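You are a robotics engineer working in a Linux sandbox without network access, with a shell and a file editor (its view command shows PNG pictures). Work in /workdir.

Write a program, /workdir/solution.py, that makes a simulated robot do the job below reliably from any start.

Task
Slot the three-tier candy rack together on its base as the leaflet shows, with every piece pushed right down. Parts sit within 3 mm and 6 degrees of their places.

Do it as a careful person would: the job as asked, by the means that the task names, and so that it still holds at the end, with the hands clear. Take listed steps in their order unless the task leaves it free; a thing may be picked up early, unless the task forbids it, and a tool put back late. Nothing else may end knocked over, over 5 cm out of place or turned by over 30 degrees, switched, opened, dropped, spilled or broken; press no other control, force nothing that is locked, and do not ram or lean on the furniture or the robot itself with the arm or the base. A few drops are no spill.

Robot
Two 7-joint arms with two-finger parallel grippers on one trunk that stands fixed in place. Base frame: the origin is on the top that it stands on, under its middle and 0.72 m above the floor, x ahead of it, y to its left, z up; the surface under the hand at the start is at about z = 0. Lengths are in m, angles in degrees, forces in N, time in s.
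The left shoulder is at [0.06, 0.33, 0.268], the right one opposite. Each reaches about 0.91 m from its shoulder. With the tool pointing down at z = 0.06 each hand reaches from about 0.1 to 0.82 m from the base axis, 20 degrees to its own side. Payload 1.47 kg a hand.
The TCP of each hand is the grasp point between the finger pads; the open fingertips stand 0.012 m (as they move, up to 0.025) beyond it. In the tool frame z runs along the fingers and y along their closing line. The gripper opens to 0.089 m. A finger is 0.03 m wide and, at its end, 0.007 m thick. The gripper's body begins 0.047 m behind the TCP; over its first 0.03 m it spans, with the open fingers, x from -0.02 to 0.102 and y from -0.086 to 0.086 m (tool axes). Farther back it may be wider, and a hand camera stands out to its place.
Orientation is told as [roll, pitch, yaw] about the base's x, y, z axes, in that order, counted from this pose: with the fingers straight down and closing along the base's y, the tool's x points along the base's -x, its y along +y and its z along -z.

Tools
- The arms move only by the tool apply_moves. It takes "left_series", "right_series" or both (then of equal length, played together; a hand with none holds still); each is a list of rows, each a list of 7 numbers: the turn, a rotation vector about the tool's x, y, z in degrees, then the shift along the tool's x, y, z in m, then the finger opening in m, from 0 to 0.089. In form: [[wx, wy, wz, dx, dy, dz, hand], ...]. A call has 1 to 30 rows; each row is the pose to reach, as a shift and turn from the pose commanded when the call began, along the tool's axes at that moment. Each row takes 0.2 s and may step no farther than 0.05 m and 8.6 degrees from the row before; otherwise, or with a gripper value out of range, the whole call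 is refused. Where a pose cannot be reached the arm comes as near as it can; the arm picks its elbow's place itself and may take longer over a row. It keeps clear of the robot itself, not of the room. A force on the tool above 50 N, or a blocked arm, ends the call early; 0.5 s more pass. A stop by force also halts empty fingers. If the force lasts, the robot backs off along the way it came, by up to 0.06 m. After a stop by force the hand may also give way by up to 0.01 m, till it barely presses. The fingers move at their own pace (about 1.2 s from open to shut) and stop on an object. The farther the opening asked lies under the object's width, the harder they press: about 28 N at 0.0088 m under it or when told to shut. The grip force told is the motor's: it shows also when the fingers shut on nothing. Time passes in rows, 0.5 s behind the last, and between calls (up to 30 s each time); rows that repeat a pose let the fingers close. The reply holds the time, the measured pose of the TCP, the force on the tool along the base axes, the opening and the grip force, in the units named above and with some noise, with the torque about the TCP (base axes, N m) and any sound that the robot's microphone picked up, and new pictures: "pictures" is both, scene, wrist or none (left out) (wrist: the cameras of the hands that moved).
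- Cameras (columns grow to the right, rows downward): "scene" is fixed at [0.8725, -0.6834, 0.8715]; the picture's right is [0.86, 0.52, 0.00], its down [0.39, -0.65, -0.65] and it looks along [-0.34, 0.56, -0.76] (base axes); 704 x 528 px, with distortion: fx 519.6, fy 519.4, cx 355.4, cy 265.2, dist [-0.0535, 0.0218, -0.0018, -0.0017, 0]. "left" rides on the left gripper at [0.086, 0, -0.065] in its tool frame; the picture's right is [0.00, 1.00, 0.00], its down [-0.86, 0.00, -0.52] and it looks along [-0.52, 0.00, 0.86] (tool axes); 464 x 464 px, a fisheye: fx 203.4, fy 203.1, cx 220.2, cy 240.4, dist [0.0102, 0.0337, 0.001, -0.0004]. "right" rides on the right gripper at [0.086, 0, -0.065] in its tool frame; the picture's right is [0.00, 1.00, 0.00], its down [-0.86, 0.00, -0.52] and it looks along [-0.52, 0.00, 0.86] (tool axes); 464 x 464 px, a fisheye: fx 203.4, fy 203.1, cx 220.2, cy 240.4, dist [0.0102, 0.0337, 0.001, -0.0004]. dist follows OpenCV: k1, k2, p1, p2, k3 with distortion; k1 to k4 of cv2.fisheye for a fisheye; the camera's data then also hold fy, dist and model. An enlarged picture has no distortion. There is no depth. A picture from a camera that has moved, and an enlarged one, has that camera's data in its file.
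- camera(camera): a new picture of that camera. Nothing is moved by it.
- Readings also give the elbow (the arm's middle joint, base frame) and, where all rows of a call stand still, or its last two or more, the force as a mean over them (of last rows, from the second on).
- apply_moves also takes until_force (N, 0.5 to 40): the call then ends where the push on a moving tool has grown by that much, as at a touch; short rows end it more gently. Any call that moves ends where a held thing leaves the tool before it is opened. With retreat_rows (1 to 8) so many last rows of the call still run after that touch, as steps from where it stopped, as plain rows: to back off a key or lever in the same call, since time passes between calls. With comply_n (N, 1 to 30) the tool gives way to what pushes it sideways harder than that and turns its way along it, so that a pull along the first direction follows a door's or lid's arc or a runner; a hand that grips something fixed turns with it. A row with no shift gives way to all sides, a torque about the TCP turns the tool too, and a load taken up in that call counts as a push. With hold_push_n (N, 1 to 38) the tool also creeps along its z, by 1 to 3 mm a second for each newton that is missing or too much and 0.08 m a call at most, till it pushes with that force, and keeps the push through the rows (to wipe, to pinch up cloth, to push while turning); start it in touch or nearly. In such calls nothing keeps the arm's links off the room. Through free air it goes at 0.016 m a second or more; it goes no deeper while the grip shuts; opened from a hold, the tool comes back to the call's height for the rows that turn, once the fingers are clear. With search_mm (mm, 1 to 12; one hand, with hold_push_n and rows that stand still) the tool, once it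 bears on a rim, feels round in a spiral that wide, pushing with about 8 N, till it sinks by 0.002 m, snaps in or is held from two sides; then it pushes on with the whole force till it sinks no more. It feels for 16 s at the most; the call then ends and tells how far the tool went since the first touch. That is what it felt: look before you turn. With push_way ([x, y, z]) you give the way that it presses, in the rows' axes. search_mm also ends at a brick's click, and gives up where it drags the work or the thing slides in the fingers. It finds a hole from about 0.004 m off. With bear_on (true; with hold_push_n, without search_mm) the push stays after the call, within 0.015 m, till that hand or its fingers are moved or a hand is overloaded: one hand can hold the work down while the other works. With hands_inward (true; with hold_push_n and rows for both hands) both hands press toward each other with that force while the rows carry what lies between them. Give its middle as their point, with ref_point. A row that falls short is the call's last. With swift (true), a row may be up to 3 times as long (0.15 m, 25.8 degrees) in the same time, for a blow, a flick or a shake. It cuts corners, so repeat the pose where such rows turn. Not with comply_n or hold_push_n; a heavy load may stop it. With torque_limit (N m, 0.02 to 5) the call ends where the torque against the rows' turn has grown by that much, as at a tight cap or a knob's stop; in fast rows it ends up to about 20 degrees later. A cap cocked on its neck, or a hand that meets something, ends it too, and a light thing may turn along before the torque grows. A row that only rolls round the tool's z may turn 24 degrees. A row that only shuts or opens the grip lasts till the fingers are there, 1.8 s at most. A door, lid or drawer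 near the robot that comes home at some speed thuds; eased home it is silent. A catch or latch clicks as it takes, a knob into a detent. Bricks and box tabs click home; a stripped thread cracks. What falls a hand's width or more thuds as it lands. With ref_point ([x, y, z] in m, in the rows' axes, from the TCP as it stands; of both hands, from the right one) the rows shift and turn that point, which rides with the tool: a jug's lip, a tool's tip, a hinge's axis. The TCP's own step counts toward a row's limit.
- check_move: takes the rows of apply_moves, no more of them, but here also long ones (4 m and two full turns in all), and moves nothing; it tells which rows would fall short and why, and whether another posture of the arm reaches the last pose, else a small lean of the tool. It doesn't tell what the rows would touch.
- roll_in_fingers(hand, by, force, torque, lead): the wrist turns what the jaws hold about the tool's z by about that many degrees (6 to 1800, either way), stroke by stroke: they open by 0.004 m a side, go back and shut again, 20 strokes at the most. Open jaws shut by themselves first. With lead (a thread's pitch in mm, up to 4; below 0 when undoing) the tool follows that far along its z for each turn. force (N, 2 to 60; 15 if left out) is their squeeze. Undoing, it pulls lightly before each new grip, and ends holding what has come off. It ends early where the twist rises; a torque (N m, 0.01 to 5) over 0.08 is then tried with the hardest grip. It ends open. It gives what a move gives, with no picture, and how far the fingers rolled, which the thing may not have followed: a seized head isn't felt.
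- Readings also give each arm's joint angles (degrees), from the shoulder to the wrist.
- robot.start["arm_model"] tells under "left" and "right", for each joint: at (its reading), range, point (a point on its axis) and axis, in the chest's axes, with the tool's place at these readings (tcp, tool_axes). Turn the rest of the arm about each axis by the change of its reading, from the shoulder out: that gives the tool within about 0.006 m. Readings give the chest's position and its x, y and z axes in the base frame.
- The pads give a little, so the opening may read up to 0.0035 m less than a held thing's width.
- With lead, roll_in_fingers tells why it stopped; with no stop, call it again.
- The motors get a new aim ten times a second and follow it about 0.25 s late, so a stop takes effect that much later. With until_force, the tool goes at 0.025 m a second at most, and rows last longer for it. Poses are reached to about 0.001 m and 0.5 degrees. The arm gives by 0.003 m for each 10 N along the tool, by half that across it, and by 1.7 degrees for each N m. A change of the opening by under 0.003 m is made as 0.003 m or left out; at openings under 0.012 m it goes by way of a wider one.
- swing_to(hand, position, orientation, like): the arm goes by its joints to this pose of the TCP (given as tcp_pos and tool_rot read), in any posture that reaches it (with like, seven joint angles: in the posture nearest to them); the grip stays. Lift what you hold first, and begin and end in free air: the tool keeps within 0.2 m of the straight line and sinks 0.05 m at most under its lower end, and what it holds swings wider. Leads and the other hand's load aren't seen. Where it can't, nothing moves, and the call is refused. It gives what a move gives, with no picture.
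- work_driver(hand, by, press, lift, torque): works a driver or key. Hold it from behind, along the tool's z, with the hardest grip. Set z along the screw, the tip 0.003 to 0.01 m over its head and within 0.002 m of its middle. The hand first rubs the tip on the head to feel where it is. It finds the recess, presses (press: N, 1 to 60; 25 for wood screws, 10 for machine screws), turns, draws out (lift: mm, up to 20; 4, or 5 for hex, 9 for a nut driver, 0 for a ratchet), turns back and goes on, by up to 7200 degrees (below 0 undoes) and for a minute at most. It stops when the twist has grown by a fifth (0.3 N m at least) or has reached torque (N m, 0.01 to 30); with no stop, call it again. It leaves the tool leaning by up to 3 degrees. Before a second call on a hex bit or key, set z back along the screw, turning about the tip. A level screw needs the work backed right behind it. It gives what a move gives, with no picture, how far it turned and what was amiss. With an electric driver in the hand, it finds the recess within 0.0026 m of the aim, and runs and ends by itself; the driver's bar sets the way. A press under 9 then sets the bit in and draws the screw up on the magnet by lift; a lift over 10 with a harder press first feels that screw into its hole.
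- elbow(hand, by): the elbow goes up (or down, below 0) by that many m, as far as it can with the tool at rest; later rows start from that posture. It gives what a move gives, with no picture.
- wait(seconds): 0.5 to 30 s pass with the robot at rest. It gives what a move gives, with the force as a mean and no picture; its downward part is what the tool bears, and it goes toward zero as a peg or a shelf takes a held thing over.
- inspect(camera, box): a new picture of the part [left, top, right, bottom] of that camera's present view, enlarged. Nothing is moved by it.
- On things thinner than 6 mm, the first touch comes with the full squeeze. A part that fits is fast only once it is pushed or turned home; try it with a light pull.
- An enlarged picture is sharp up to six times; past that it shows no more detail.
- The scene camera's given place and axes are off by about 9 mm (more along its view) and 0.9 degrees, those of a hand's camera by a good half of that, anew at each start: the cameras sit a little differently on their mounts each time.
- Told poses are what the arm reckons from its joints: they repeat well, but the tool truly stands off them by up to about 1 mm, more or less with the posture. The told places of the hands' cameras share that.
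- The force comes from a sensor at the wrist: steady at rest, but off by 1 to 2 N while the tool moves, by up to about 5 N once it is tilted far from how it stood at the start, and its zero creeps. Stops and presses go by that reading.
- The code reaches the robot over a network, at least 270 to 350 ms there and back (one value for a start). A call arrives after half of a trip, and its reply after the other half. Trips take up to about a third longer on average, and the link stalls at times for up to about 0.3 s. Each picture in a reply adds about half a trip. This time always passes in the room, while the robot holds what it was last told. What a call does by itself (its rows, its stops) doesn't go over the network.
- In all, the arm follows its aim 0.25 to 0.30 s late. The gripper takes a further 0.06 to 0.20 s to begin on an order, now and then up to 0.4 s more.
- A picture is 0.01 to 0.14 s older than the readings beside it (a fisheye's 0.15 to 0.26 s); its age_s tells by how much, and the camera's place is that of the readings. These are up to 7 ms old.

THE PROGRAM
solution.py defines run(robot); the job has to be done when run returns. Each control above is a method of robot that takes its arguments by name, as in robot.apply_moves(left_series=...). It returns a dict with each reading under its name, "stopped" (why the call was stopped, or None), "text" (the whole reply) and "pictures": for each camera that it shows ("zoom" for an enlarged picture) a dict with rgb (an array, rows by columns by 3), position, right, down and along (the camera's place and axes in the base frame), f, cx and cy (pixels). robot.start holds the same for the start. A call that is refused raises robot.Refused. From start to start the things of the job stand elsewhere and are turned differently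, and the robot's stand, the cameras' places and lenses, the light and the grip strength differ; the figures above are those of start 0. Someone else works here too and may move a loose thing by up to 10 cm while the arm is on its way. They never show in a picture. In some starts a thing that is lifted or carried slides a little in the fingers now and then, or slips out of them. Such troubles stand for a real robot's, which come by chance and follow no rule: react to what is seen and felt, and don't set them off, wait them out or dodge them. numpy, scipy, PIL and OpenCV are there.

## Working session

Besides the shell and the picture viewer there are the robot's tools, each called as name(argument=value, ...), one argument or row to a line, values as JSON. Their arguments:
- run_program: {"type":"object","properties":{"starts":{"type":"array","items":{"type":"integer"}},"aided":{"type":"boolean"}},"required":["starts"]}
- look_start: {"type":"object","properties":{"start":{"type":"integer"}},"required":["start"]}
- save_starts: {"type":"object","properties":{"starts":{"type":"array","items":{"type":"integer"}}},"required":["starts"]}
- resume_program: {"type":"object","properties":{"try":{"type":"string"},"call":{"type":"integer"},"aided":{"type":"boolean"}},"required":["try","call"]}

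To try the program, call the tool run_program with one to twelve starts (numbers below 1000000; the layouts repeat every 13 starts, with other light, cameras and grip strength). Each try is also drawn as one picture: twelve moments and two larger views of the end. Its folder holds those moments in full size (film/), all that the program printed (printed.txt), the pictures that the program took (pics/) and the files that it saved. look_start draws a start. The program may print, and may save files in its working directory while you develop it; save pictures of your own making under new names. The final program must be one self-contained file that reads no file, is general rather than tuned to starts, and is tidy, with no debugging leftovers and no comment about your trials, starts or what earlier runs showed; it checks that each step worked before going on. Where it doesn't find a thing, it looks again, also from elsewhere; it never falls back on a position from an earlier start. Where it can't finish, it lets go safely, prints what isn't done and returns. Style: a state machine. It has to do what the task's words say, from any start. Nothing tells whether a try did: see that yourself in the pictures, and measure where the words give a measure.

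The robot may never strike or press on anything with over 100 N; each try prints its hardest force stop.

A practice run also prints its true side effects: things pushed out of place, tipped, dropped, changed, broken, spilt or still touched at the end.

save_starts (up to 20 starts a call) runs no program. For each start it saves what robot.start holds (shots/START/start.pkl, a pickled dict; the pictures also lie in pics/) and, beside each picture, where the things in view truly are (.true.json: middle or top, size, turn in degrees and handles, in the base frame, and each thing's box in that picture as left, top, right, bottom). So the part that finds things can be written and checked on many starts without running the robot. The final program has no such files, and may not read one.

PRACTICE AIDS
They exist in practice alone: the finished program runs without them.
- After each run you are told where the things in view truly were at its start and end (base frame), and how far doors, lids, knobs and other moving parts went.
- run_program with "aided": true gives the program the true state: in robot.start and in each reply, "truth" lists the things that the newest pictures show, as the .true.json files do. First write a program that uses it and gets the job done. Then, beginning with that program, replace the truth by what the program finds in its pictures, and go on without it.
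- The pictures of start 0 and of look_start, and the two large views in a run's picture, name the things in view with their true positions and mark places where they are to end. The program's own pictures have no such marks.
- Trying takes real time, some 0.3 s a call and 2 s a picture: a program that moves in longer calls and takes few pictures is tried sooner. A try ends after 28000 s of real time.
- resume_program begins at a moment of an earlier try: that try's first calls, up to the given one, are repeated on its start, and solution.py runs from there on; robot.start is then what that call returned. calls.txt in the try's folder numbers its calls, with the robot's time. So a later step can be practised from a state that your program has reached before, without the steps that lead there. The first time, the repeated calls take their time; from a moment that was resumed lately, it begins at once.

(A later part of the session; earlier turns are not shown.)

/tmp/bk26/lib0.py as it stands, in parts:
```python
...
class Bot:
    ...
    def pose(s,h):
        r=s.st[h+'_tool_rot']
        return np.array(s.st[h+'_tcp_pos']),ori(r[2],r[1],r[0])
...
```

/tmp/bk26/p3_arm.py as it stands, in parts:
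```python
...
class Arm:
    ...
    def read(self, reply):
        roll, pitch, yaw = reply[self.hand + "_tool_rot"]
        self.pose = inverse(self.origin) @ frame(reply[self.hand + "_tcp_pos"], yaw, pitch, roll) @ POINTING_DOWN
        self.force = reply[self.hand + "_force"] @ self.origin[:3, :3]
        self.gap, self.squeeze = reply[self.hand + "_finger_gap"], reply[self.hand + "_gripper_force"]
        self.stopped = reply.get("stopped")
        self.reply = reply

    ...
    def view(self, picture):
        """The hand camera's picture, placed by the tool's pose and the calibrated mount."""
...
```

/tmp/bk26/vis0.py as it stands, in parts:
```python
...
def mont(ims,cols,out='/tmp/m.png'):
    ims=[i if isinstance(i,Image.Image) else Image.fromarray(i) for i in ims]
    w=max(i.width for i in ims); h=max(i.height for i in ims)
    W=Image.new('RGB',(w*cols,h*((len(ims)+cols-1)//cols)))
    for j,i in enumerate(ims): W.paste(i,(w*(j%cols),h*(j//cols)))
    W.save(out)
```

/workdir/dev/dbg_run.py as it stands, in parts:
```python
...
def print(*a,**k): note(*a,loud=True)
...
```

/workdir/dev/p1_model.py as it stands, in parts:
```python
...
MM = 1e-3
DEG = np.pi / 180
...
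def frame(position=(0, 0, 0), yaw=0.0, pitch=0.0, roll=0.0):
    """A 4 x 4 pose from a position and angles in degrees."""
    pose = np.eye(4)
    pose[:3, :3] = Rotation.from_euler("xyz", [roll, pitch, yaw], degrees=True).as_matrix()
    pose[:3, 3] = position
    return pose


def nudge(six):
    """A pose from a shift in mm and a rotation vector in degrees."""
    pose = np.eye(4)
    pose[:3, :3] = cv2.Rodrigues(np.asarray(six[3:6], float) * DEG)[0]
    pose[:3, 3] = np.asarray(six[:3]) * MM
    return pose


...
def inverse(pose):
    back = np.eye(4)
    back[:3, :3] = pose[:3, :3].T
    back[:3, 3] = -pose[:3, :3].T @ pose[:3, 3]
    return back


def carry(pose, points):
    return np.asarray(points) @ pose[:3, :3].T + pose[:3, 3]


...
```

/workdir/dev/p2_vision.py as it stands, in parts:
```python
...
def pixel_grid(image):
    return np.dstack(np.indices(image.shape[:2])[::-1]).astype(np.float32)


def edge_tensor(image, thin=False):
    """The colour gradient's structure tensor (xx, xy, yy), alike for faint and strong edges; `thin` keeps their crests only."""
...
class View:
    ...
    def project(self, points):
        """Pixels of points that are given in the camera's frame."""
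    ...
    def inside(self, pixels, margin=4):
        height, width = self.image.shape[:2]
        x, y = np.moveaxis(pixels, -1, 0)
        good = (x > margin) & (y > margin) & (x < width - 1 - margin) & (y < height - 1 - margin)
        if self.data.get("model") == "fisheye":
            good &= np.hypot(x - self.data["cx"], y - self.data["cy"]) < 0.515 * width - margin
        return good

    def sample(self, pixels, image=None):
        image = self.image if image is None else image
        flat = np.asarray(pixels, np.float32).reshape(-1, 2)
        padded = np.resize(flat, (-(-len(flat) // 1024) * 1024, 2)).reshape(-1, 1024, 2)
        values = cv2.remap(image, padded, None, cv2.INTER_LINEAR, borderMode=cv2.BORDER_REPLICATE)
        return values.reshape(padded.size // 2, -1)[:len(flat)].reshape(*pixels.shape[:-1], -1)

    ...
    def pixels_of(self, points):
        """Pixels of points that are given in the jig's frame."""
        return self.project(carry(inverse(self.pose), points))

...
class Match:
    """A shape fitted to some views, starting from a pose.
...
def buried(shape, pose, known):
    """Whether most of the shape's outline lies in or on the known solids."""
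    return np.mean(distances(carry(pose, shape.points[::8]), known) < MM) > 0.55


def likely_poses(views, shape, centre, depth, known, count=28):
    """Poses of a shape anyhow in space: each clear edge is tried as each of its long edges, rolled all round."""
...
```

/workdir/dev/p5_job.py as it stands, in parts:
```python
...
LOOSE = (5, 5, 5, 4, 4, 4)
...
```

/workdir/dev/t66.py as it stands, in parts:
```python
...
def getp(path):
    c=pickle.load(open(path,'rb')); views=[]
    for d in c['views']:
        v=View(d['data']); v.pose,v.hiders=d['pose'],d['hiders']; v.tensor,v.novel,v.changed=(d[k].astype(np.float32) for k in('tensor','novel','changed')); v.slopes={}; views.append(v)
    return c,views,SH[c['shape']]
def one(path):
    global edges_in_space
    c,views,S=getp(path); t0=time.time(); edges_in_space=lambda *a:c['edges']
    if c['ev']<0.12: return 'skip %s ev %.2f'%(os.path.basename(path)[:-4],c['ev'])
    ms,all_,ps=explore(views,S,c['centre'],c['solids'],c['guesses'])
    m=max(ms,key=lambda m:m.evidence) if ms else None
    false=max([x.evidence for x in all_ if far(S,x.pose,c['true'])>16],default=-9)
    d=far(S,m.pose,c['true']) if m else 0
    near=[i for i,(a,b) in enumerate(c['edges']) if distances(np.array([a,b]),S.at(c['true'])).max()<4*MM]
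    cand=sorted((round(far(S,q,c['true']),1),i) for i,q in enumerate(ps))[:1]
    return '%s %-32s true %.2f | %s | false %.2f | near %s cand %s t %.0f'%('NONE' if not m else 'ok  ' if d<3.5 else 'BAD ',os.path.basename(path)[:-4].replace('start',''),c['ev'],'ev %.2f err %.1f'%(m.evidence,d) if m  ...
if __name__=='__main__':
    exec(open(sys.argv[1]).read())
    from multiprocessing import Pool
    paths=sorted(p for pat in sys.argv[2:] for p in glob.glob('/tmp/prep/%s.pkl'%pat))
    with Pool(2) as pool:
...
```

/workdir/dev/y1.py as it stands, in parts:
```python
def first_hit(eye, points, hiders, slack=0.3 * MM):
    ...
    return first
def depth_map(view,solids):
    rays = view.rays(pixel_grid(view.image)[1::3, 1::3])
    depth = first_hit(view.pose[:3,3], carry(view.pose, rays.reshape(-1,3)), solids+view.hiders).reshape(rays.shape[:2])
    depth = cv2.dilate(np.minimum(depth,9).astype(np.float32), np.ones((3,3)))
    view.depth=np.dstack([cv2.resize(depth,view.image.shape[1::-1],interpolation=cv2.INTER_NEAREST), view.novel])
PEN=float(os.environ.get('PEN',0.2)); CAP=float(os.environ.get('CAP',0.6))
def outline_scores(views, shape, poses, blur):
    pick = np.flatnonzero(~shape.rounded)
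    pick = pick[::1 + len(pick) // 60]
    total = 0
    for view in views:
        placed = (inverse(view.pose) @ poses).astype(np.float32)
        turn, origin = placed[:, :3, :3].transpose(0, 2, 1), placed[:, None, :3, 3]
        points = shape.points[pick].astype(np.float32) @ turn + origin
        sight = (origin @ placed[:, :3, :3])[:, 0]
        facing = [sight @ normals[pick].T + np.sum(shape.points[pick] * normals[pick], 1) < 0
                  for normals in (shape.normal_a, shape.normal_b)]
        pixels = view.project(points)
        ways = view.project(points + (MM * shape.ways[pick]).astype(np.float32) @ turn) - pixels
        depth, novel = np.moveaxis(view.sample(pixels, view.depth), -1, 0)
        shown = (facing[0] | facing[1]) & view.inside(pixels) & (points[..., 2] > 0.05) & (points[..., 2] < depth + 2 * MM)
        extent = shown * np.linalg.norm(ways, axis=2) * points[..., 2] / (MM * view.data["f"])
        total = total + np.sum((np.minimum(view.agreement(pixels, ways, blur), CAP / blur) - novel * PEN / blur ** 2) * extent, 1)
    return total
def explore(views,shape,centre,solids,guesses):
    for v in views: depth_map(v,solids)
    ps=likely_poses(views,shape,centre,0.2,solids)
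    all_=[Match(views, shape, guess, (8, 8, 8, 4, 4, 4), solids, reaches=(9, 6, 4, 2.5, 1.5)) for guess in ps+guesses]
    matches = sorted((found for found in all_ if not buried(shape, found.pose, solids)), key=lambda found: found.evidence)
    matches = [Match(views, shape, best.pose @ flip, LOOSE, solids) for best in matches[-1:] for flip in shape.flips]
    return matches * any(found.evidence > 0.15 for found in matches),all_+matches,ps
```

```bash
cd /workdir/dev; time python t66.py y1.py '020_start27_43*' '022_start43_283*' '022_start44_326*' '022_start50_291*' '023_start43_210*' '022_start49_161*' '023_start44_350*' '022_start46_287*'
```

```text
NONE 020_27_43_leftside               true 0.92 | - | false 0.00 | near [150, 157, 158] cand [(170.3, 22)] t 16
NONE 022_43_283_lip3                  true 0.87 | - | false -0.06 | near [26, 28, 63] cand [(12.0, 11)] t 17
ok   022_44_326_lip2                  true 0.82 | ev 0.82 err 0.0 | false 0.00 | near [0, 1, 2] cand [(1.1, 12)] t 11
ok   022_46_287_header                true 0.57 | ev 0.56 err 0.1 | false -0.00 | near [12, 38, 68] cand [(1.2, 0)] t 15
NONE 022_49_161_lip2                  true 0.98 | - | false 0.00 | near [3, 9, 13] cand [(9.3, 0)] t 14
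NONE 022_50_291_header                true 0.56 | - | false -0.23 | near [101, 108, 118] cand [(220.0, 26)] t 17
BAD  023_43_210_header                true 1.28 | ev 0.86 err 6.2 | false -0.17 | near [0, 1, 2] cand [(4.4, 1)] t 16
BAD  023_44_350_header                true 0.51 | ev 0.52 err 5.8 | false -0.10 | near [0, 24, 29] cand [(4.1, 0)] t 12
real	1m2.737s
user	1m56.305s
sys	0m1.850s
```

```bash
cd /workdir/dev; cat > t67.py <<'EOF'
exec(open('t66.py').read().replace("__name__=='__main__'","0"))
ims=[]
for pat in sys.argv[1:]:
    c,views,S=getp(glob.glob('/tmp/prep/*%s*'%pat)[0])
    print(pat,(carry(c['true'],S.middle)/MM).round(),c['centre'])
    for i,(a,b) in enumerate(c['edges'][:14]): print('  ',i,(a/MM).round(),(b/MM).round(),round(np.linalg.norm(a-b)/MM))
    for v in views[:3]:
        t=v.tensor[...,0]+v.tensor[...,2]; im=(v.data['rgb']*0.6+np.clip(t,0,2)[...,None]*50).clip(0,255).astype(np.uint8)
        im=Image.fromarray(im); d=ImageDraw.Draw(im)
        for i,(a,b) in enumerate(c['edges'][:60]): d.line([tuple(q) for q in v.pixels_of(np.array([a,b]))],fill='red')
        for q in v.pixels_of(carry(c['true'],S.points[::3])): d.point(tuple(q),fill='lime')
        ims.append(im.resize((600,600)))
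mont(ims,3)
EOF
python t67.py 020_start27_43 022_start50_291
```

```text
020_start27_43 [-109. -231.   67.] [-0.09 -0.17  0.03]
   0 [-295.  -61.  -29.] [-302. -139.  -25.] 79
   1 [-182. -427.  -26.] [-188. -326.  -31.] 101
   2 [-294. -171.  -16.] [-294.  -78.  -29.] 94
   3 [-292. -114.  -25.] [-296. -171.  -26.] 57
   4 [  60. -143.   -5.] [ -66. -144.  -11.] 126
   5 [-289.  -37.  -20.] [-294. -134.  -13.] 97
   6 [-296. -126.  -17.] [-282.  -32.  -12.] 95
   7 [-287.  -55.  -20.] [-293. -130.  -20.] 75
   8 [-254. -282.  -26.] [-267. -346.  -28.] 65
   9 [-284.  -36.   -4.] [-287. -126.    7.] 92
   10 [-189. -327.  -32.] [-184. -395.  -25.] 69
   11 [-291.  -77.  -24.] [-290.  -12.  -31.] 65
   12 [-297.   34.  -29.] [-299.  -72.  -25.] 106
   13 [-291. -162.  -26.] [-286.  -98.  -27.] 65
022_start50_291 [ -54. -190.  115.] [-0.08 -0.07  0.03]
   0 [-284. -106.   -2.] [-283.  -19.  -11.] 87
   1 [-272.  -45.   22.] [-288.   68.   -5.] 118
   2 [100. 118.  35.] [ 101. -108.   36.] 226
   3 [-291.  -15.  -19.] [-294.   56.  -28.] 72
   4 [-338. -181.  -20.] [-354. -267.  -31.] 88
   5 [  93. -123.   46.] [89. 53. 54.] 176
   6 [-311. -179.   17.] [-342. -266.  -23.] 101
   7 [-283.    9.    3.] [-270.  -70.   29.] 84
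   8 [-295.  -29.  -20.] [-298.   82.  -31.] 112
   9 [-292.  -27.  -25.] [-294.   29.  -31.] 57
   10 [-253. -110.   62.] [-276.  -48.   17.] 80
   11 [-290.  -92.  -20.] [-293.  -43.  -32.] 51
   12 [-290.  -26.  -20.] [-287.   30.  -15.] 56
   13 [-287.   49.  -18.] [-292.  -23.  -27.] 73
```

View /tmp/m.png

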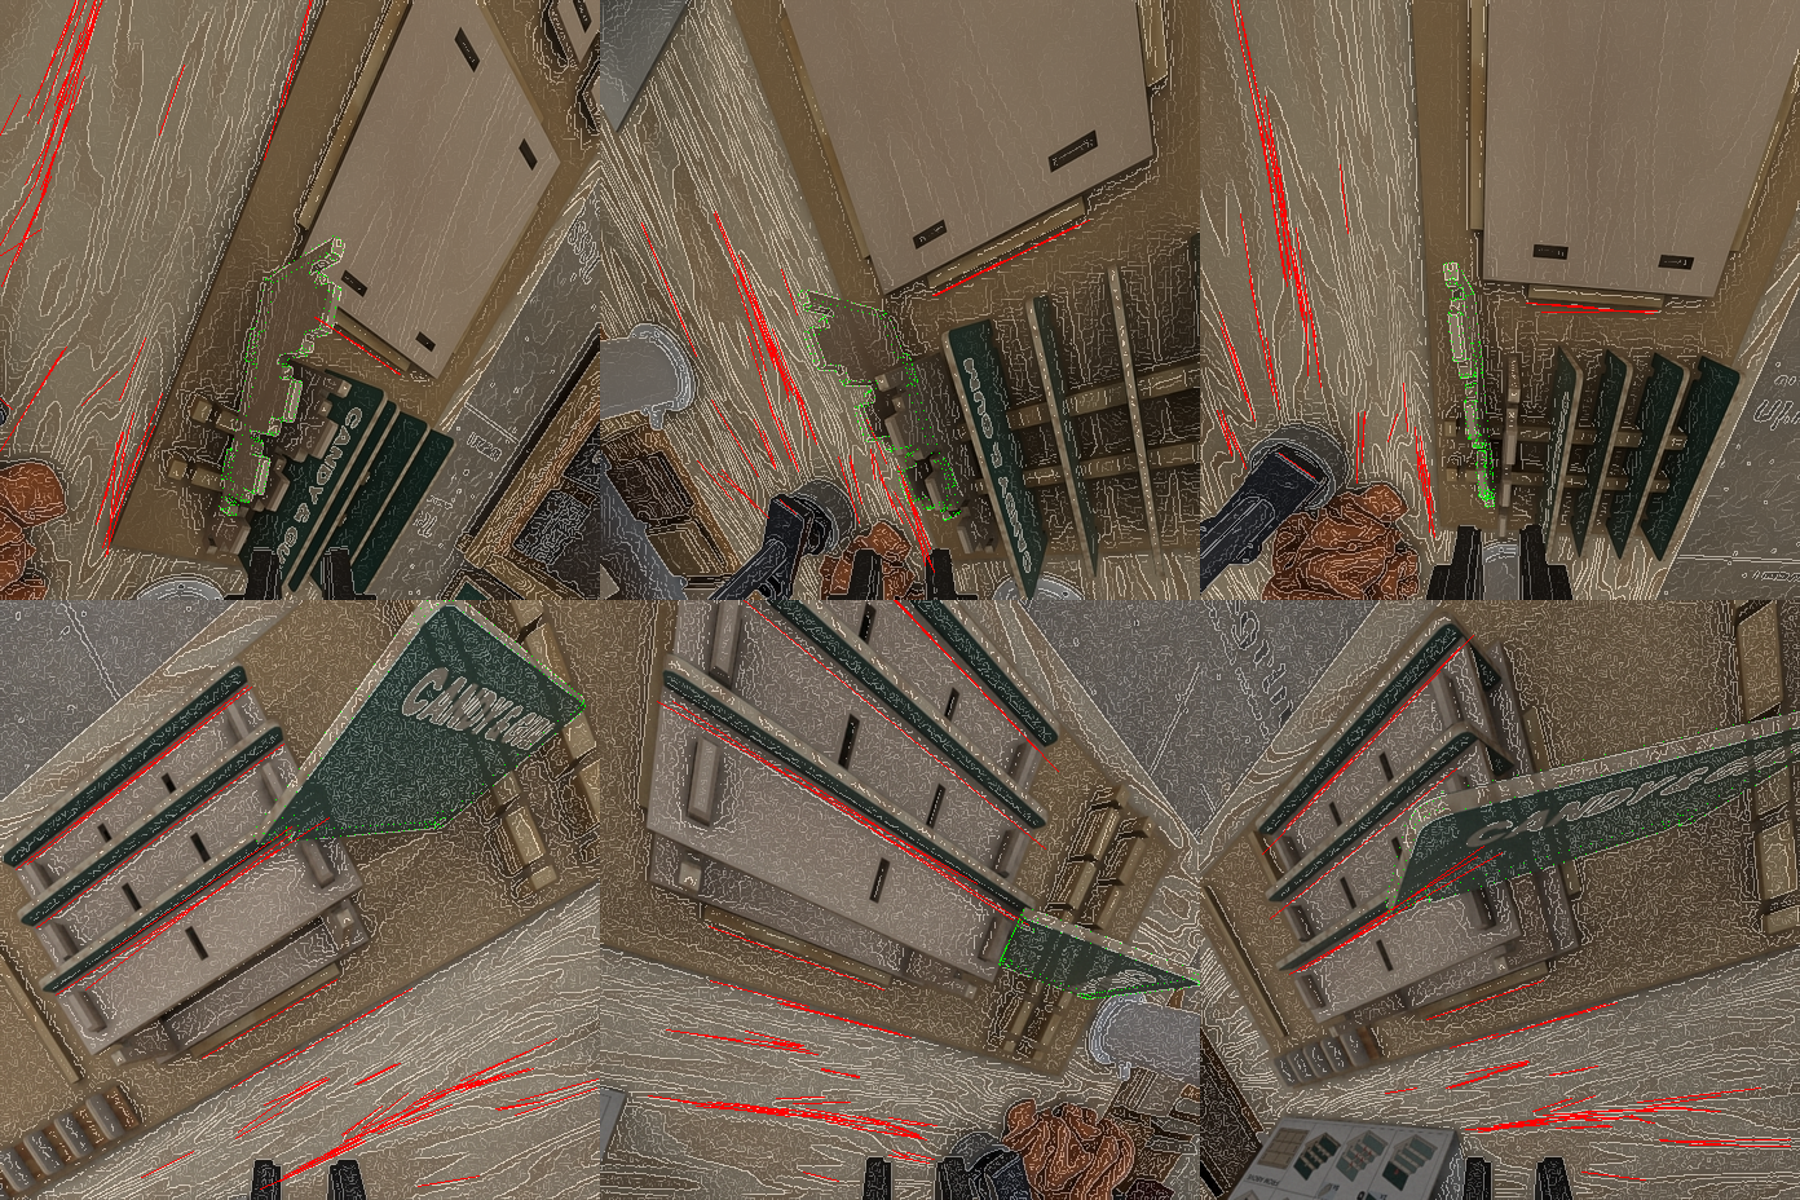

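```bash
cd /workdir/dev; python - <<'EOF'
s=open('t66.py').read()
s=s.replace("edges_in_space=lambda *a:c['edges']","prepare(c,views,S,path); edges_in_space=lambda *a:c['edges']").replace("def one(path)","EIS=edges_in_space\ndef prepare(*a): pass\ndef one(path)")
open('t66.py','w').write(s)
s=open('y1.py').read()
s=s.replace("    for v in views: depth_map(v,solids)\n","")
a=s.index("def depth_map"); b=s.index("PEN=")
s=s[:a]+'''def depth_map(view,solids):
    rays = view.rays(pixel_grid(view.image))
    coarse = rays[1::3,1::3]
    depth = first_hit(view.pose[:3,3], carry(view.pose, coarse.reshape(-1,3)), solids+view.hiders, 0).reshape(coarse.shape[:2])
    depth = np.clip(depth,0.01,9).astype(np.float32)
    depth = view.sample((pixel_grid(view.image)-1)/3, depth)
    view.surface = carry(view.pose, rays*depth)
    view.depth=np.dstack([cv2.dilate(depth, np.ones((7,7))), view.novel])
GAIN=float(os.environ.get('GAIN',1.0))
def prepare(c,views,S,path):
    for v in views: depth_map(v,c['solids'])
    if os.path.basename(path)[0]=='m' and not os.environ.get('NOMEM'): return
    for v in views:
        total,count=0,0
        for o in views:
            if o is not v:
                pts=carry(inverse(o.pose),v.surface); px=o.project(pts)
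                shown=(o.inside(px)&(pts[...,2]<o.sample(px,o.depth)[...,0]+2*MM))[...,None]
                total=total+shown*edge_tensor(o.sample(px),thin=True); count=count+shown
        v.tensor,v.slopes=(v.novel*(edge_tensor(v.image,thin=True)-GAIN*total/np.maximum(count,1))).astype(np.float32),{}
    c['edges']=EIS(views,c['centre'],0.2,S.lines[0][0]+0.015,c['solids'])
'''+s[b:]
open('y2.py','w').write(s)
EOF
time python t66.py y2.py '020_start27_43*' '022_start43_283*' '022_start44_326*' '022_start50_291*' '023_start43_210*' '022_start49_161*' '023_start44_350*' '022_start46_287*'
```

```text
ok   020_27_43_leftside               true 0.92 | ev 0.92 err 0.0 | false 0.00 | near [4, 14, 27] cand [(1.1, 0)] t 24
ok   022_43_283_lip3                  true 0.87 | ev 0.84 err 0.0 | false 0.26 | near [1, 2, 3] cand [(2.8, 0)] t 29
ok   022_44_326_lip2                  true 0.82 | ev 0.81 err 0.0 | false 0.00 | near [0, 1, 2] cand [(1.8, 1)] t 19
ok   022_46_287_header                true 0.57 | ev 0.55 err 0.1 | false -0.56 | near [7, 16, 23] cand [(1.4, 0)] t 22
ok   022_49_161_lip2                  true 0.98 | ev 0.96 err 0.0 | false 0.17 | near [0, 2, 4] cand [(1.5, 3)] t 31
ok   022_50_291_header                true 0.56 | ev 0.52 err 0.3 | false -0.20 | near [0, 1, 2] cand [(3.4, 0)] t 33
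NONE 023_43_210_header                true 1.28 | - | false 0.07 | near [201] cand [(246.6, 11)] t 31
NONE 023_44_350_header                true 0.51 | - | false 0.00 | near [80, 106, 191] cand [(199.5, 11)] t 24
real	1m49.844s
user	3m30.411s
sys	0m2.631s
```

```bash
cd /workdir/dev; python - <<'EOF'
s=open('t67.py').read()
s=s.replace("ims=[]\nfor pat in sys.argv[1:]:","ims=[]\nexec(open(sys.argv[1]).read())\nfor pat in sys.argv[2:]:").replace("c,views,S=getp(glob.glob('/tmp/prep/*%s*'%pat)[0])","path=glob.glob('/tmp/prep/*%s*'%pat)[0]; c,views,S=getp(path); prepare(c,views,S,path)").replace("[:14]","[:6]").replace("np.clip(t,0,2)[...,None]*50","np.clip(t,0,2)[...,None]*50+np.clip(-t,0,2)[...,None]*[0,0,80]")
open('t67.py','w').write(s)
EOF
python t67.py y2.py 023_start43_210 023_start44_350
```

```text
023_start43_210 [-249.  -24.  -25.] [-0.1   0.    0.03]
   0 [-269. -208.    9.] [-228. -157.   66.] 87
   1 [-261. -199.   41.] [-226. -152.   78.] 69
   2 [-260.  -95.  146.] [-220.  -74.  183.] 58
   3 [-225.  -78.  179.] [-260.  -95.  146.] 51
   4 [-282.   56.  202.] [-326.   36.  171.] 57
   5 [-236. -166.   60.] [-270. -208.   21.] 66
023_start44_350 [-256.  -77.  -26.] [-0.09  0.    0.03]
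   0 [-301.   58.  148.] [-353.  139.   66.] 127
   1 [-249. -253.  112.] [-240. -211.  143.] 53
   2 [-212. -237.  126.] [-240. -282.   92.] 63
   3 [-244. -204.  150.] [-260. -278.   92.] 96
   4 [-315.   85.  118.] [-305.  143.  132.] 60
   5 [-341.  115.   91.] [-353.  140.   72.] 34
```

View /tmp/m.png

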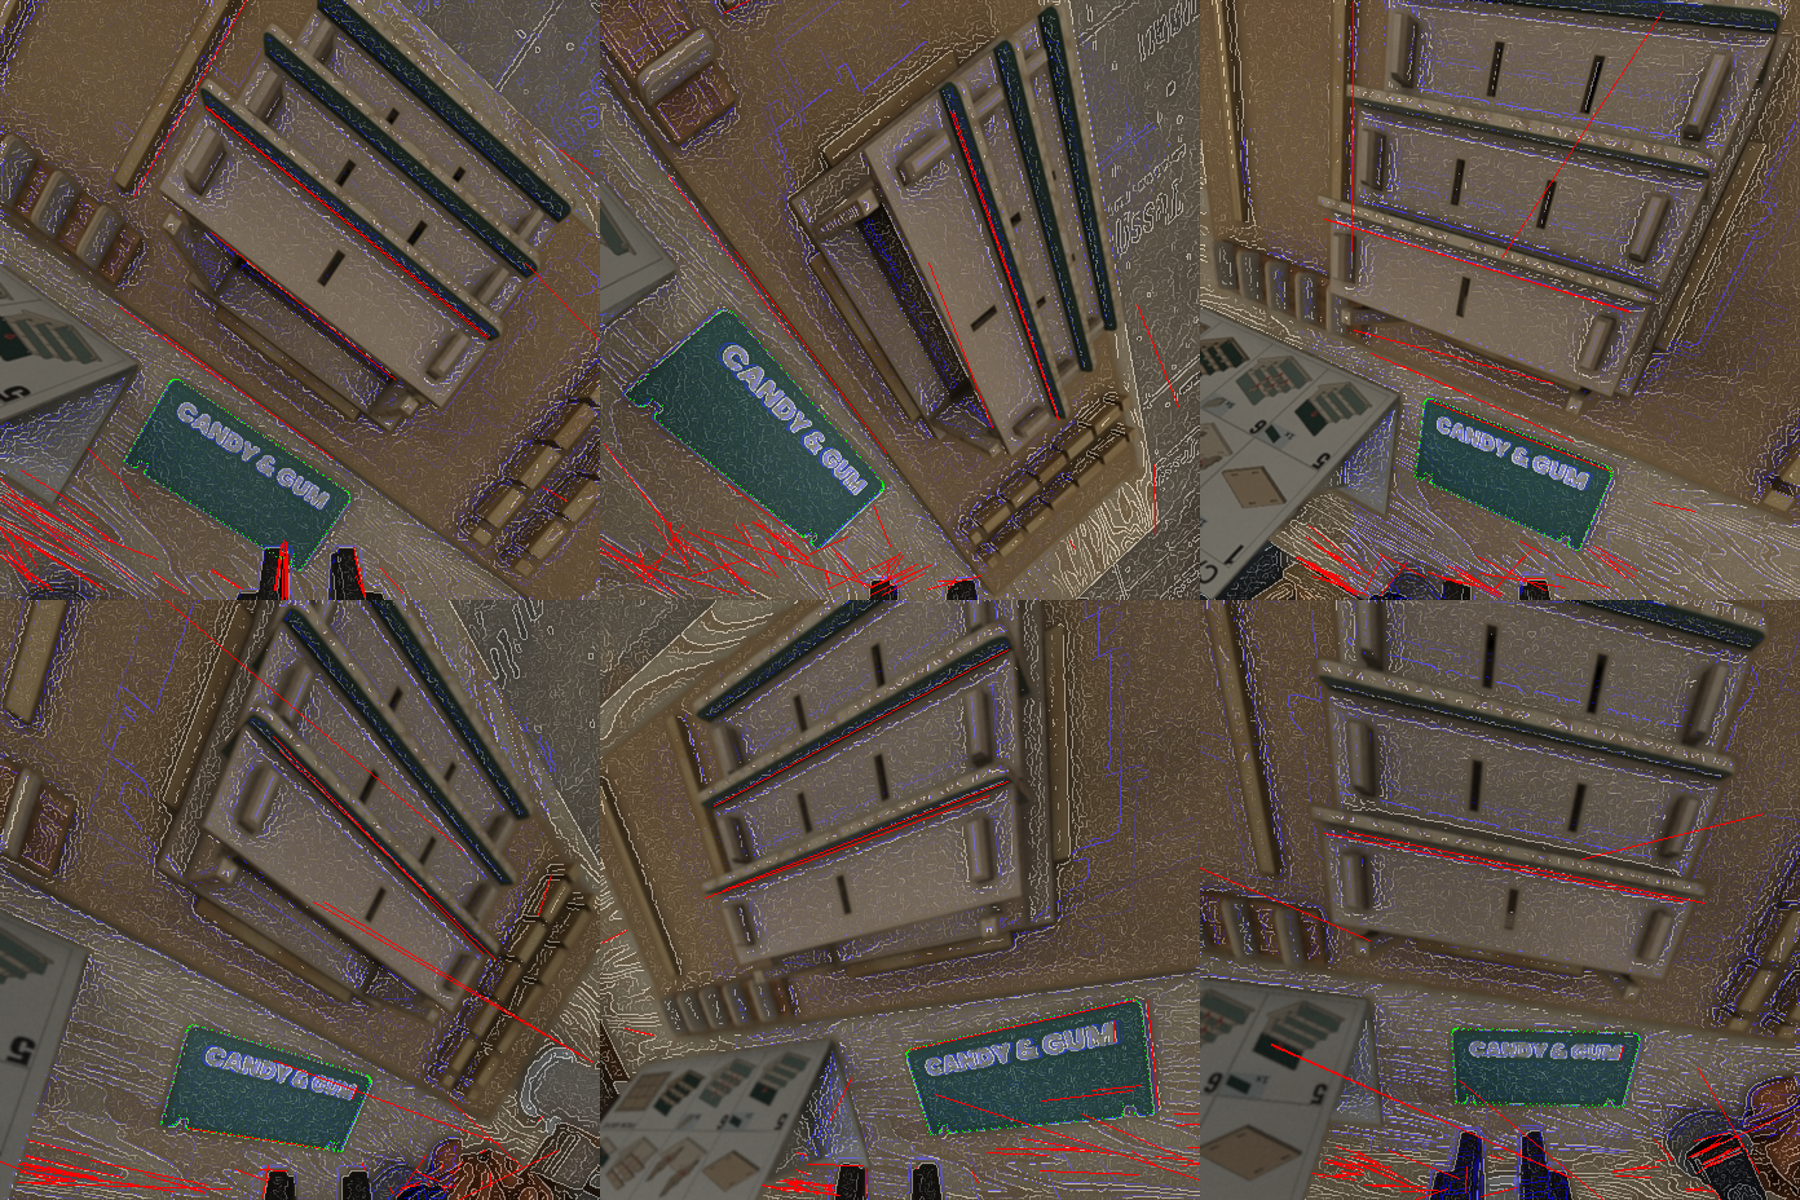

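```bash
cd /workdir/dev; python - <<'EOF'
s=open('y2.py').read()
a=s.index("GAIN="); b=s.index("PEN=")
s=s[:a]+'''def flatten(views):
    for v in views:
        total,count=0,0
        for o in views:
            if o is not v:
                pts=carry(inverse(o.pose),v.surface); px=o.project(pts)
                shown=(o.inside(px)&(pts[...,2]<o.sample(px,o.depth)[...,0]+2*MM))[...,None]
                total=total+shown*edge_tensor(o.sample(px),thin=True); count=count+shown
        v.tensor,v.slopes=(v.tensor-v.novel*v.changed*total/np.maximum(count,1)).astype(np.float32),{}
'''+s[b:]
a=s.index("def explore")
s=s[:a]+'''def explore(views,shape,centre,solids,guesses):
    global edges_in_space
    for v in views: depth_map(v,solids)
    ps=likely_poses(views,shape,centre,0.2,solids,count=20)
    flatten(views); edges_in_space=EIS
    ps+=likely_poses(views,shape,centre,0.2,solids,count=20)
    all_=[]
    def match(guess):
        all_.append(Match(views, shape, guess, (8, 8, 8, 4, 4, 4), solids, reaches=(9, 6, 4, 2.5, 1.5))); return all_[-1]
    def worth(m): return -9 if buried(shape,m.pose,solids) else m.evidence
    best=max(map(match,ps+guesses),key=worth)
    middle,dice=frame(shape.middle),np.random.default_rng(0)
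    for step in dice.normal(size=(24,6))*np.repeat([3, 4*MM/shape.radius/DEG],3):
        m=Match(views,shape,best.pose@middle@nudge(step)@inverse(middle),LOOSE,solids); all_.append(m)
        best=max(best,m,key=worth)
    matches = [Match(views, shape, best.pose @ flip, LOOSE, solids) for flip in shape.flips]
    return matches * any(found.evidence > 0.15 for found in matches),all_+matches,ps
'''
open('y3.py','w').write(s)
EOF
nohup python t66.py y3.py '*' > /tmp/y3.txt 2>&1 &
sleep 570; cat /tmp/y3.txt
```

```text
ok   020_27_159_shelf3                true 4.22 | ev 4.22 err 0.1 | false 0.93 | near [0, 2, 3] cand [(1.1, 0)] t 38
ok   020_27_43_leftside               true 0.92 | ev 0.92 err 0.0 | false 0.00 | near [150, 157, 158] cand [(1.1, 20)] t 49
ok   020_31_193_header                true 1.23 | ev 1.23 err 0.0 | false 0.22 | near [3, 11, 13] cand [(1.1, 20)] t 33
ok   020_32_203_lip2                  true 1.36 | ev 1.37 err 0.0 | false 0.38 | near [1, 5, 6] cand [(1.2, 0)] t 29
ok   020_32_58_rightside              true 0.87 | ev 0.87 err 0.0 | false -0.08 | near [93, 96, 136] cand [(1.6, 20)] t 45
skip 020_start47_421_leftside ev -1.18
ok   020_48_221_header                true 1.25 | ev 1.24 err 0.0 | false 0.23 | near [0, 1, 2] cand [(1.0, 20)] t 33
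ok   020_48_327_divider4              true 0.46 | ev 0.43 err 0.3 | false 0.11 | near [201, 203, 228] cand [(2.2, 35)] t 28
ok   021_33_43_leftside               true 0.67 | ev 0.67 err 0.0 | false 0.00 | near [0, 1, 2] cand [(2.7, 20)] t 43
ok   021_73_320_divider5              true 0.92 | ev 0.92 err 0.1 | false -0.10 | near [0, 1, 4] cand [(2.5, 2)] t 30
ok   022_39_215_lip3                  true 0.94 | ev 0.94 err 0.0 | false 0.48 | near [13, 38, 42] cand [(7.3, 37)] t 46
ok   022_39_46_leftside               true 0.29 | ev 0.30 err 0.0 | false 0.00 | near [45, 49, 66] cand [(6.5, 20)] t 51
ok   022_39_78_rightside              true 0.26 | ev 0.27 err 0.0 | false -0.15 | near [36, 42, 44] cand [(20.8, 20)] t 46
ok   022_40_238_divider2              true 0.71 | ev 0.69 err 0.1 | false 0.00 | near [63, 65, 73] cand [(2.2, 20)] t 35
ok   022_40_288_divider3              true 0.62 | ev 0.65 err 0.3 | false 0.19 | near [17, 81, 112] cand [(3.8, 30)] t 32
ok   022_41_102_shelf2                true 2.26 | ev 2.27 err 0.0 | false 0.47 | near [0, 2, 3] cand [(1.0, 0)] t 40
ok   022_41_247_divider1              true 0.57 | ev 0.57 err 0.0 | false 0.00 | near [9, 39, 125] cand [(3.9, 25)] t 33
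ok   022_42_102_shelf2                true 3.32 | ev 3.32 err 0.0 | false 0.50 | near [0, 1, 2] cand [(0.8, 20)] t 41
ok   022_42_208_lip3                  true 1.02 | ev 1.02 err 0.0 | false 0.32 | near [4, 12, 33] cand [(1.8, 1)] t 47
ok   022_43_283_lip3                  true 0.87 | ev 0.84 err 0.0 | false 0.26 | near [26, 28, 63] cand [(2.8, 20)] t 48
ok   022_43_44_leftside               true 0.17 | ev 0.17 err 0.0 | false 0.00 | near [1, 4, 5] cand [(2.3, 0)] t 51
ok   022_44_138_shelf2                true 4.21 | ev 4.21 err 0.0 | false 0.45 | near [0, 1, 2] cand [(1.2, 20)] t 39
ok   022_44_196_shelf2                true 3.96 | ev 3.95 err 0.0 | false 0.78 | near [1, 2, 3] cand [(1.2, 0)] t 32
ok   022_44_264_lip1                  true 1.25 | ev 1.25 err 0.0 | false 0.00 | near [2, 3, 6] cand [(1.3, 20)] t 37
ok   022_44_326_lip2                  true 0.82 | ev 0.82 err 0.0 | false 0.00 | near [0, 1, 2] cand [(1.1, 11)] t 28
ok   022_44_408_header                true 0.67 | ev 0.77 err 0.2 | false 0.05 | near [1, 7, 8] cand [(1.3, 20)] t 46
ok   022_44_62_rightside              true 0.49 | ev 0.50 err 0.0 | false -0.18 | near [114, 133, 137] cand [(2.2, 20)] t 43
ok   022_45_178_lip1                  true 1.49 | ev 1.50 err 0.0 | false 1.07 | near [0, 8, 12] cand [(2.0, 1)] t 44
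NONE 022_45_308_divider2              true 0.96 | - | false 0.07 | near [75, 78, 80] cand [(27.8, 25)] t 28
```

```bash
pgrep -fa t66 | head -3; wc -l /tmp/y3.txt; tail -n +30 /tmp/y3.txt
```

```text
99 /tmp/y3.txt
ok   022_45_62_rightside              true 0.71 | ev 0.71 err 0.0 | false -0.07 | near [0, 1, 2] cand [(3.6, 3)] t 39
ok   022_46_150_shelf3                true 4.20 | ev 4.21 err 0.0 | false 0.59 | near [0, 1, 2] cand [(1.4, 0)] t 38
ok   022_46_237_lip3                  true 1.85 | ev 1.84 err 0.0 | false 0.56 | near [1, 3, 4] cand [(1.5, 0)] t 39
ok   022_46_287_header                true 0.57 | ev 0.56 err 0.1 | false -0.06 | near [12, 38, 68] cand [(1.2, 0)] t 33
ok   022_46_364_divider1              true 0.51 | ev 0.53 err 0.2 | false 0.40 | near [369] cand [(25.0, 28)] t 34
ok   022_46_63_rightside              true 0.48 | ev 0.47 err 0.0 | false -0.12 | near [8, 154, 187] cand [(221.5, 34)] t 38
ok   022_46_89_shelf1                 true 2.82 | ev 2.81 err 0.0 | false 1.01 | near [0, 1, 2] cand [(1.6, 0)] t 41
ok   022_49_161_lip2                  true 0.98 | ev 0.96 err 0.0 | false 0.17 | near [3, 9, 13] cand [(1.5, 23)] t 54
ok   022_49_209_lip3                  true 1.33 | ev 1.32 err 0.0 | false 0.14 | near [0, 2, 3] cand [(1.1, 20)] t 51
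ok   022_50_136_shelf2                true 3.80 | ev 3.80 err 0.0 | false 0.34 | near [0, 1, 2] cand [(1.9, 0)] t 46
ok   022_50_241_lip3                  true 0.84 | ev 0.77 err 0.1 | false 0.56 | near [12, 16, 35] cand [(1.5, 20)] t 48
ok   022_50_291_header                true 0.56 | ev 0.52 err 0.3 | false -0.24 | near [101, 108, 118] cand [(3.4, 20)] t 50
ok   022_50_44_leftside               true 0.58 | ev 0.59 err 0.0 | false 0.00 | near [78, 86, 89] cand [(7.3, 20)] t 43
ok   022_50_90_rightside              true 0.43 | ev 0.43 err 0.0 | false -0.16 | near [15, 16, 28] cand [(9.8, 20)] t 55
ok   022_51_131_shelf3                true 3.97 | ev 3.96 err 0.0 | false 0.50 | near [0, 1, 3] cand [(1.3, 0)] t 44
ok   022_51_43_leftside               true 0.53 | ev 0.52 err 0.0 | false 0.00 | near [41, 50, 56] cand [(2.2, 20)] t 57
ok   023_43_210_header                true 1.28 | ev 1.21 err 1.4 | false 0.07 | near [0, 1, 2] cand [(4.8, 0)] t 53
ok   023_43_46_leftside               true 0.27 | ev 0.27 err 0.0 | false 0.00 | near [47, 52, 55] cand [(2.7, 20)] t 58
ok   023_44_145_shelf2                true 2.44 | ev 2.44 err 0.0 | false -0.01 | near [0, 1, 2] cand [(0.7, 20)] t 47
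ok   023_44_211_lip1                  true 1.11 | ev 1.11 err 0.0 | false 0.47 | near [9, 10, 12] cand [(0.4, 0)] t 43
ok   023_44_237_lip1                  true 1.02 | ev 1.01 err 0.0 | false 0.10 | near [16, 19, 23] cand [(1.4, 21)] t 45
ok   023_44_285_lip2                  true 1.38 | ev 1.37 err 0.0 | false 0.00 | near [0, 9, 28] cand [(0.9, 0)] t 35
ok   023_44_350_header                true 0.51 | ev 0.56 err 2.2 | false 0.00 | near [0, 24, 29] cand [(4.1, 0)] t 37
ok   023_44_62_rightside              true 0.57 | ev 0.58 err 0.0 | false -0.08 | near [88, 92, 94] cand [(1.9, 20)] t 51
ok   023_46_260_lip3                  true 1.35 | ev 1.35 err 0.0 | false 0.79 | near [0, 10, 69] cand [(1.0, 20)] t 51
ok   023_46_311_header                true 0.45 | ev 0.44 err 0.1 | false -0.01 | near [87, 101, 158] cand [(2.0, 20)] t 37
ok   023_46_336_divider1              true 1.76 | ev 1.74 err 0.4 | false 0.00 | near [0, 1, 2] cand [(1.4, 0)] t 33
ok   023_46_89_shelf1                 true 2.83 | ev 2.82 err 0.0 | false 0.58 | near [0, 1, 2] cand [(1.0, 20)] t 42
ok   023_49_161_shelf2                true 1.24 | ev 1.20 err 0.0 | false 2.18 | near [0, 1, 2] cand [(1.1, 0)] t 40
ok   023_49_216_shelf3                true 4.51 | ev 4.51 err 0.0 | false 0.57 | near [1, 2, 3] cand [(0.6, 0)] t 33
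ok   023_49_303_lip3                  true 1.11 | ev 1.11 err 0.0 | false 0.43 | near [9, 10, 12] cand [(0.5, 20)] t 37
ok   023_49_329_lip3                  true 1.36 | ev 1.34 err 0.0 | false 0.12 | near [5, 13, 18] cand [(0.7, 20)] t 34
ok   023_49_356_lip3                  true 1.28 | ev 1.29 err 0.0 | false 0.17 | near [0, 2, 4] cand [(1.3, 20)] t 35
ok   023_49_427_divider1              true 0.34 | ev 0.34 err 0.1 | false 0.10 | near [46, 50, 59] cand [(3.2, 20)] t 30
ok   023_49_44_leftside               true 0.26 | ev 0.26 err 0.0 | false 0.00 | near [3, 4, 5] cand [(1.2, 0)] t 46
ok   023_49_476_divider1              true 0.45 | ev 0.48 err 0.0 | false 0.07 | near [41, 86, 95] cand [(3.0, 22)] t 30
ok   023_49_69_leftside               true 0.37 | ev 0.37 err 0.0 | false 0.00 | near [8, 9, 12] cand [(1.2, 20)] t 47
NONE 023_53_274_divider3              true 0.57 | - | false 0.08 | near [265, 277, 456] cand [(14.9, 20)] t 30
ok   023_53_292_divider3              true 0.25 | ev 0.72 err 1.0 | false 0.00 | near [239, 259, 268] cand [(1.2, 20)] t 30
ok   023_53_311_divider3              true 0.50 | ev 0.46 err 0.1 | false 0.00 | near [381, 410, 413] cand [(1.5, 21)] t 29
skip 023_start53_368_divider3 ev -0.15
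ok   023_53_46_leftside               true 0.54 | ev 0.53 err 0.0 | false 0.00 | near [96, 97, 99] cand [(2.6, 21)] t 50
ok   023_54_227_divider1              true 0.76 | ev 0.73 err 0.2 | false 0.00 | near [0, 3, 5] cand [(3.1, 0)] t 35
ok   023_54_249_divider1              true 1.16 | ev 1.12 err 0.3 | false 0.00 | near [0, 4, 5] cand [(2.6, 2)] t 35
ok   023_54_298_divider1              true 1.30 | ev 1.34 err 0.3 | false 0.51 | near [14, 17, 20] cand [(4.5, 20)] t 26
BAD  023_54_397_divider4              true 0.54 | ev 0.46 err 7.5 | false 0.04 | near [101, 111] cand [(7.3, 31)] t 33
NONE 023_54_449_divider4              true 0.44 | - | false 0.09 | near [196, 210] cand [(185.5, 23)] t 26
ok   023_54_510_divider4              true 0.70 | ev 0.69 err 0.0 | false 0.00 | near [1, 4, 15] cand [(2.7, 2)] t 22
ok   023_54_81_shelf1                 true 3.04 | ev 3.05 err 0.0 | false 0.66 | near [0, 1, 2] cand [(0.7, 0)] t 33
ok   023_58_300_divider5              true 1.19 | ev 1.21 err 0.0 | false -0.01 | near [9, 10, 13] cand [(1.4, 14)] t 26
ok   023_58_321_divider5              true 1.20 | ev 1.19 err 0.0 | false 0.00 | near [12, 15, 22] cand [(1.8, 20)] t 29
ok   023_58_373_divider5              true 0.67 | ev 0.67 err 0.2 | false -0.04 | near [1, 2, 3] cand [(0.9, 0)] t 28
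ok   m027_120_304_divider1_0          true 1.07 | ev 1.03 err 0.0 | false 0.00 | near [0, 1, 2] cand [(0.7, 0)] t 28
skip m027_start120_304_divider1_1 ev 0.00
ok   m027_121_446_divider3_0          true 1.06 | ev 1.05 err 0.0 | false 0.00 | near [6, 7, 9] cand [(1.7, 3)] t 33
NONE m027_121_446_divider3_1          true 0.15 | - | false 0.04 | near [] cand [(42.8, 33)] t 22
ok   m027_122_413_divider4_0          true 1.08 | ev 1.07 err 0.1 | false 0.00 | near [0, 1, 2] cand [(2.3, 20)] t 37
ok   m027_123_315_divider1_0          true 1.22 | ev 1.18 err 0.3 | false 0.00 | near [0, 1, 2] cand [(3.3, 1)] t 33
ok   m027_123_427_divider2_0          true 1.06 | ev 1.03 err 0.7 | false 0.45 | near [0, 2, 3] cand [(2.0, 0)] t 36
ok   m027_123_514_divider4_0          true 1.22 | ev 1.17 err 0.0 | false 0.00 | near [0, 1, 2] cand [(3.7, 2)] t 32
NONE m027_123_514_divider4_1          true 0.17 | - | false 0.00 | near [] cand [(234.9, 1)] t 34
BAD  m027_123_608_divider5_0          true 0.76 | ev 0.88 err 3.8 | false 0.00 | near [] cand [(21.4, 0)] t 34
ok   m027_123_608_divider5_1          true 1.17 | ev 1.25 err 1.1 | false -0.26 | near [0, 1, 2] cand [(5.8, 1)] t 30
ok   m027_123_672_divider5_0          true 1.31 | ev 1.31 err 0.3 | false -0.26 | near [3, 5, 6] cand [(3.6, 0)] t 32
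ok   m027_124_315_divider1_0          true 1.19 | ev 1.16 err 0.2 | false 0.00 | near [0, 1, 2] cand [(2.9, 2)] t 31
NONE m027_124_315_divider1_1          true 0.25 | - | false 0.00 | near [] cand [(132.0, 29)] t 31
ok   m027_125_343_divider1_0          true 0.72 | ev 0.73 err 0.2 | false 0.00 | near [1, 2, 3] cand [(4.1, 0)] t 28
NONE m027_125_343_divider1_1          true 0.18 | - | false 0.03 | near [] cand [(178.4, 35)] t 27
ok   m027_126_378_divider1_0          true 0.85 | ev 0.87 err 0.2 | false 0.00 | near [0, 1, 2] cand [(5.4, 2)] t 29
ok   m027_126_413_divider2_0          true 1.18 | ev 1.18 err 0.1 | false 0.00 | near [0, 1, 2] cand [(4.0, 21)] t 26
```

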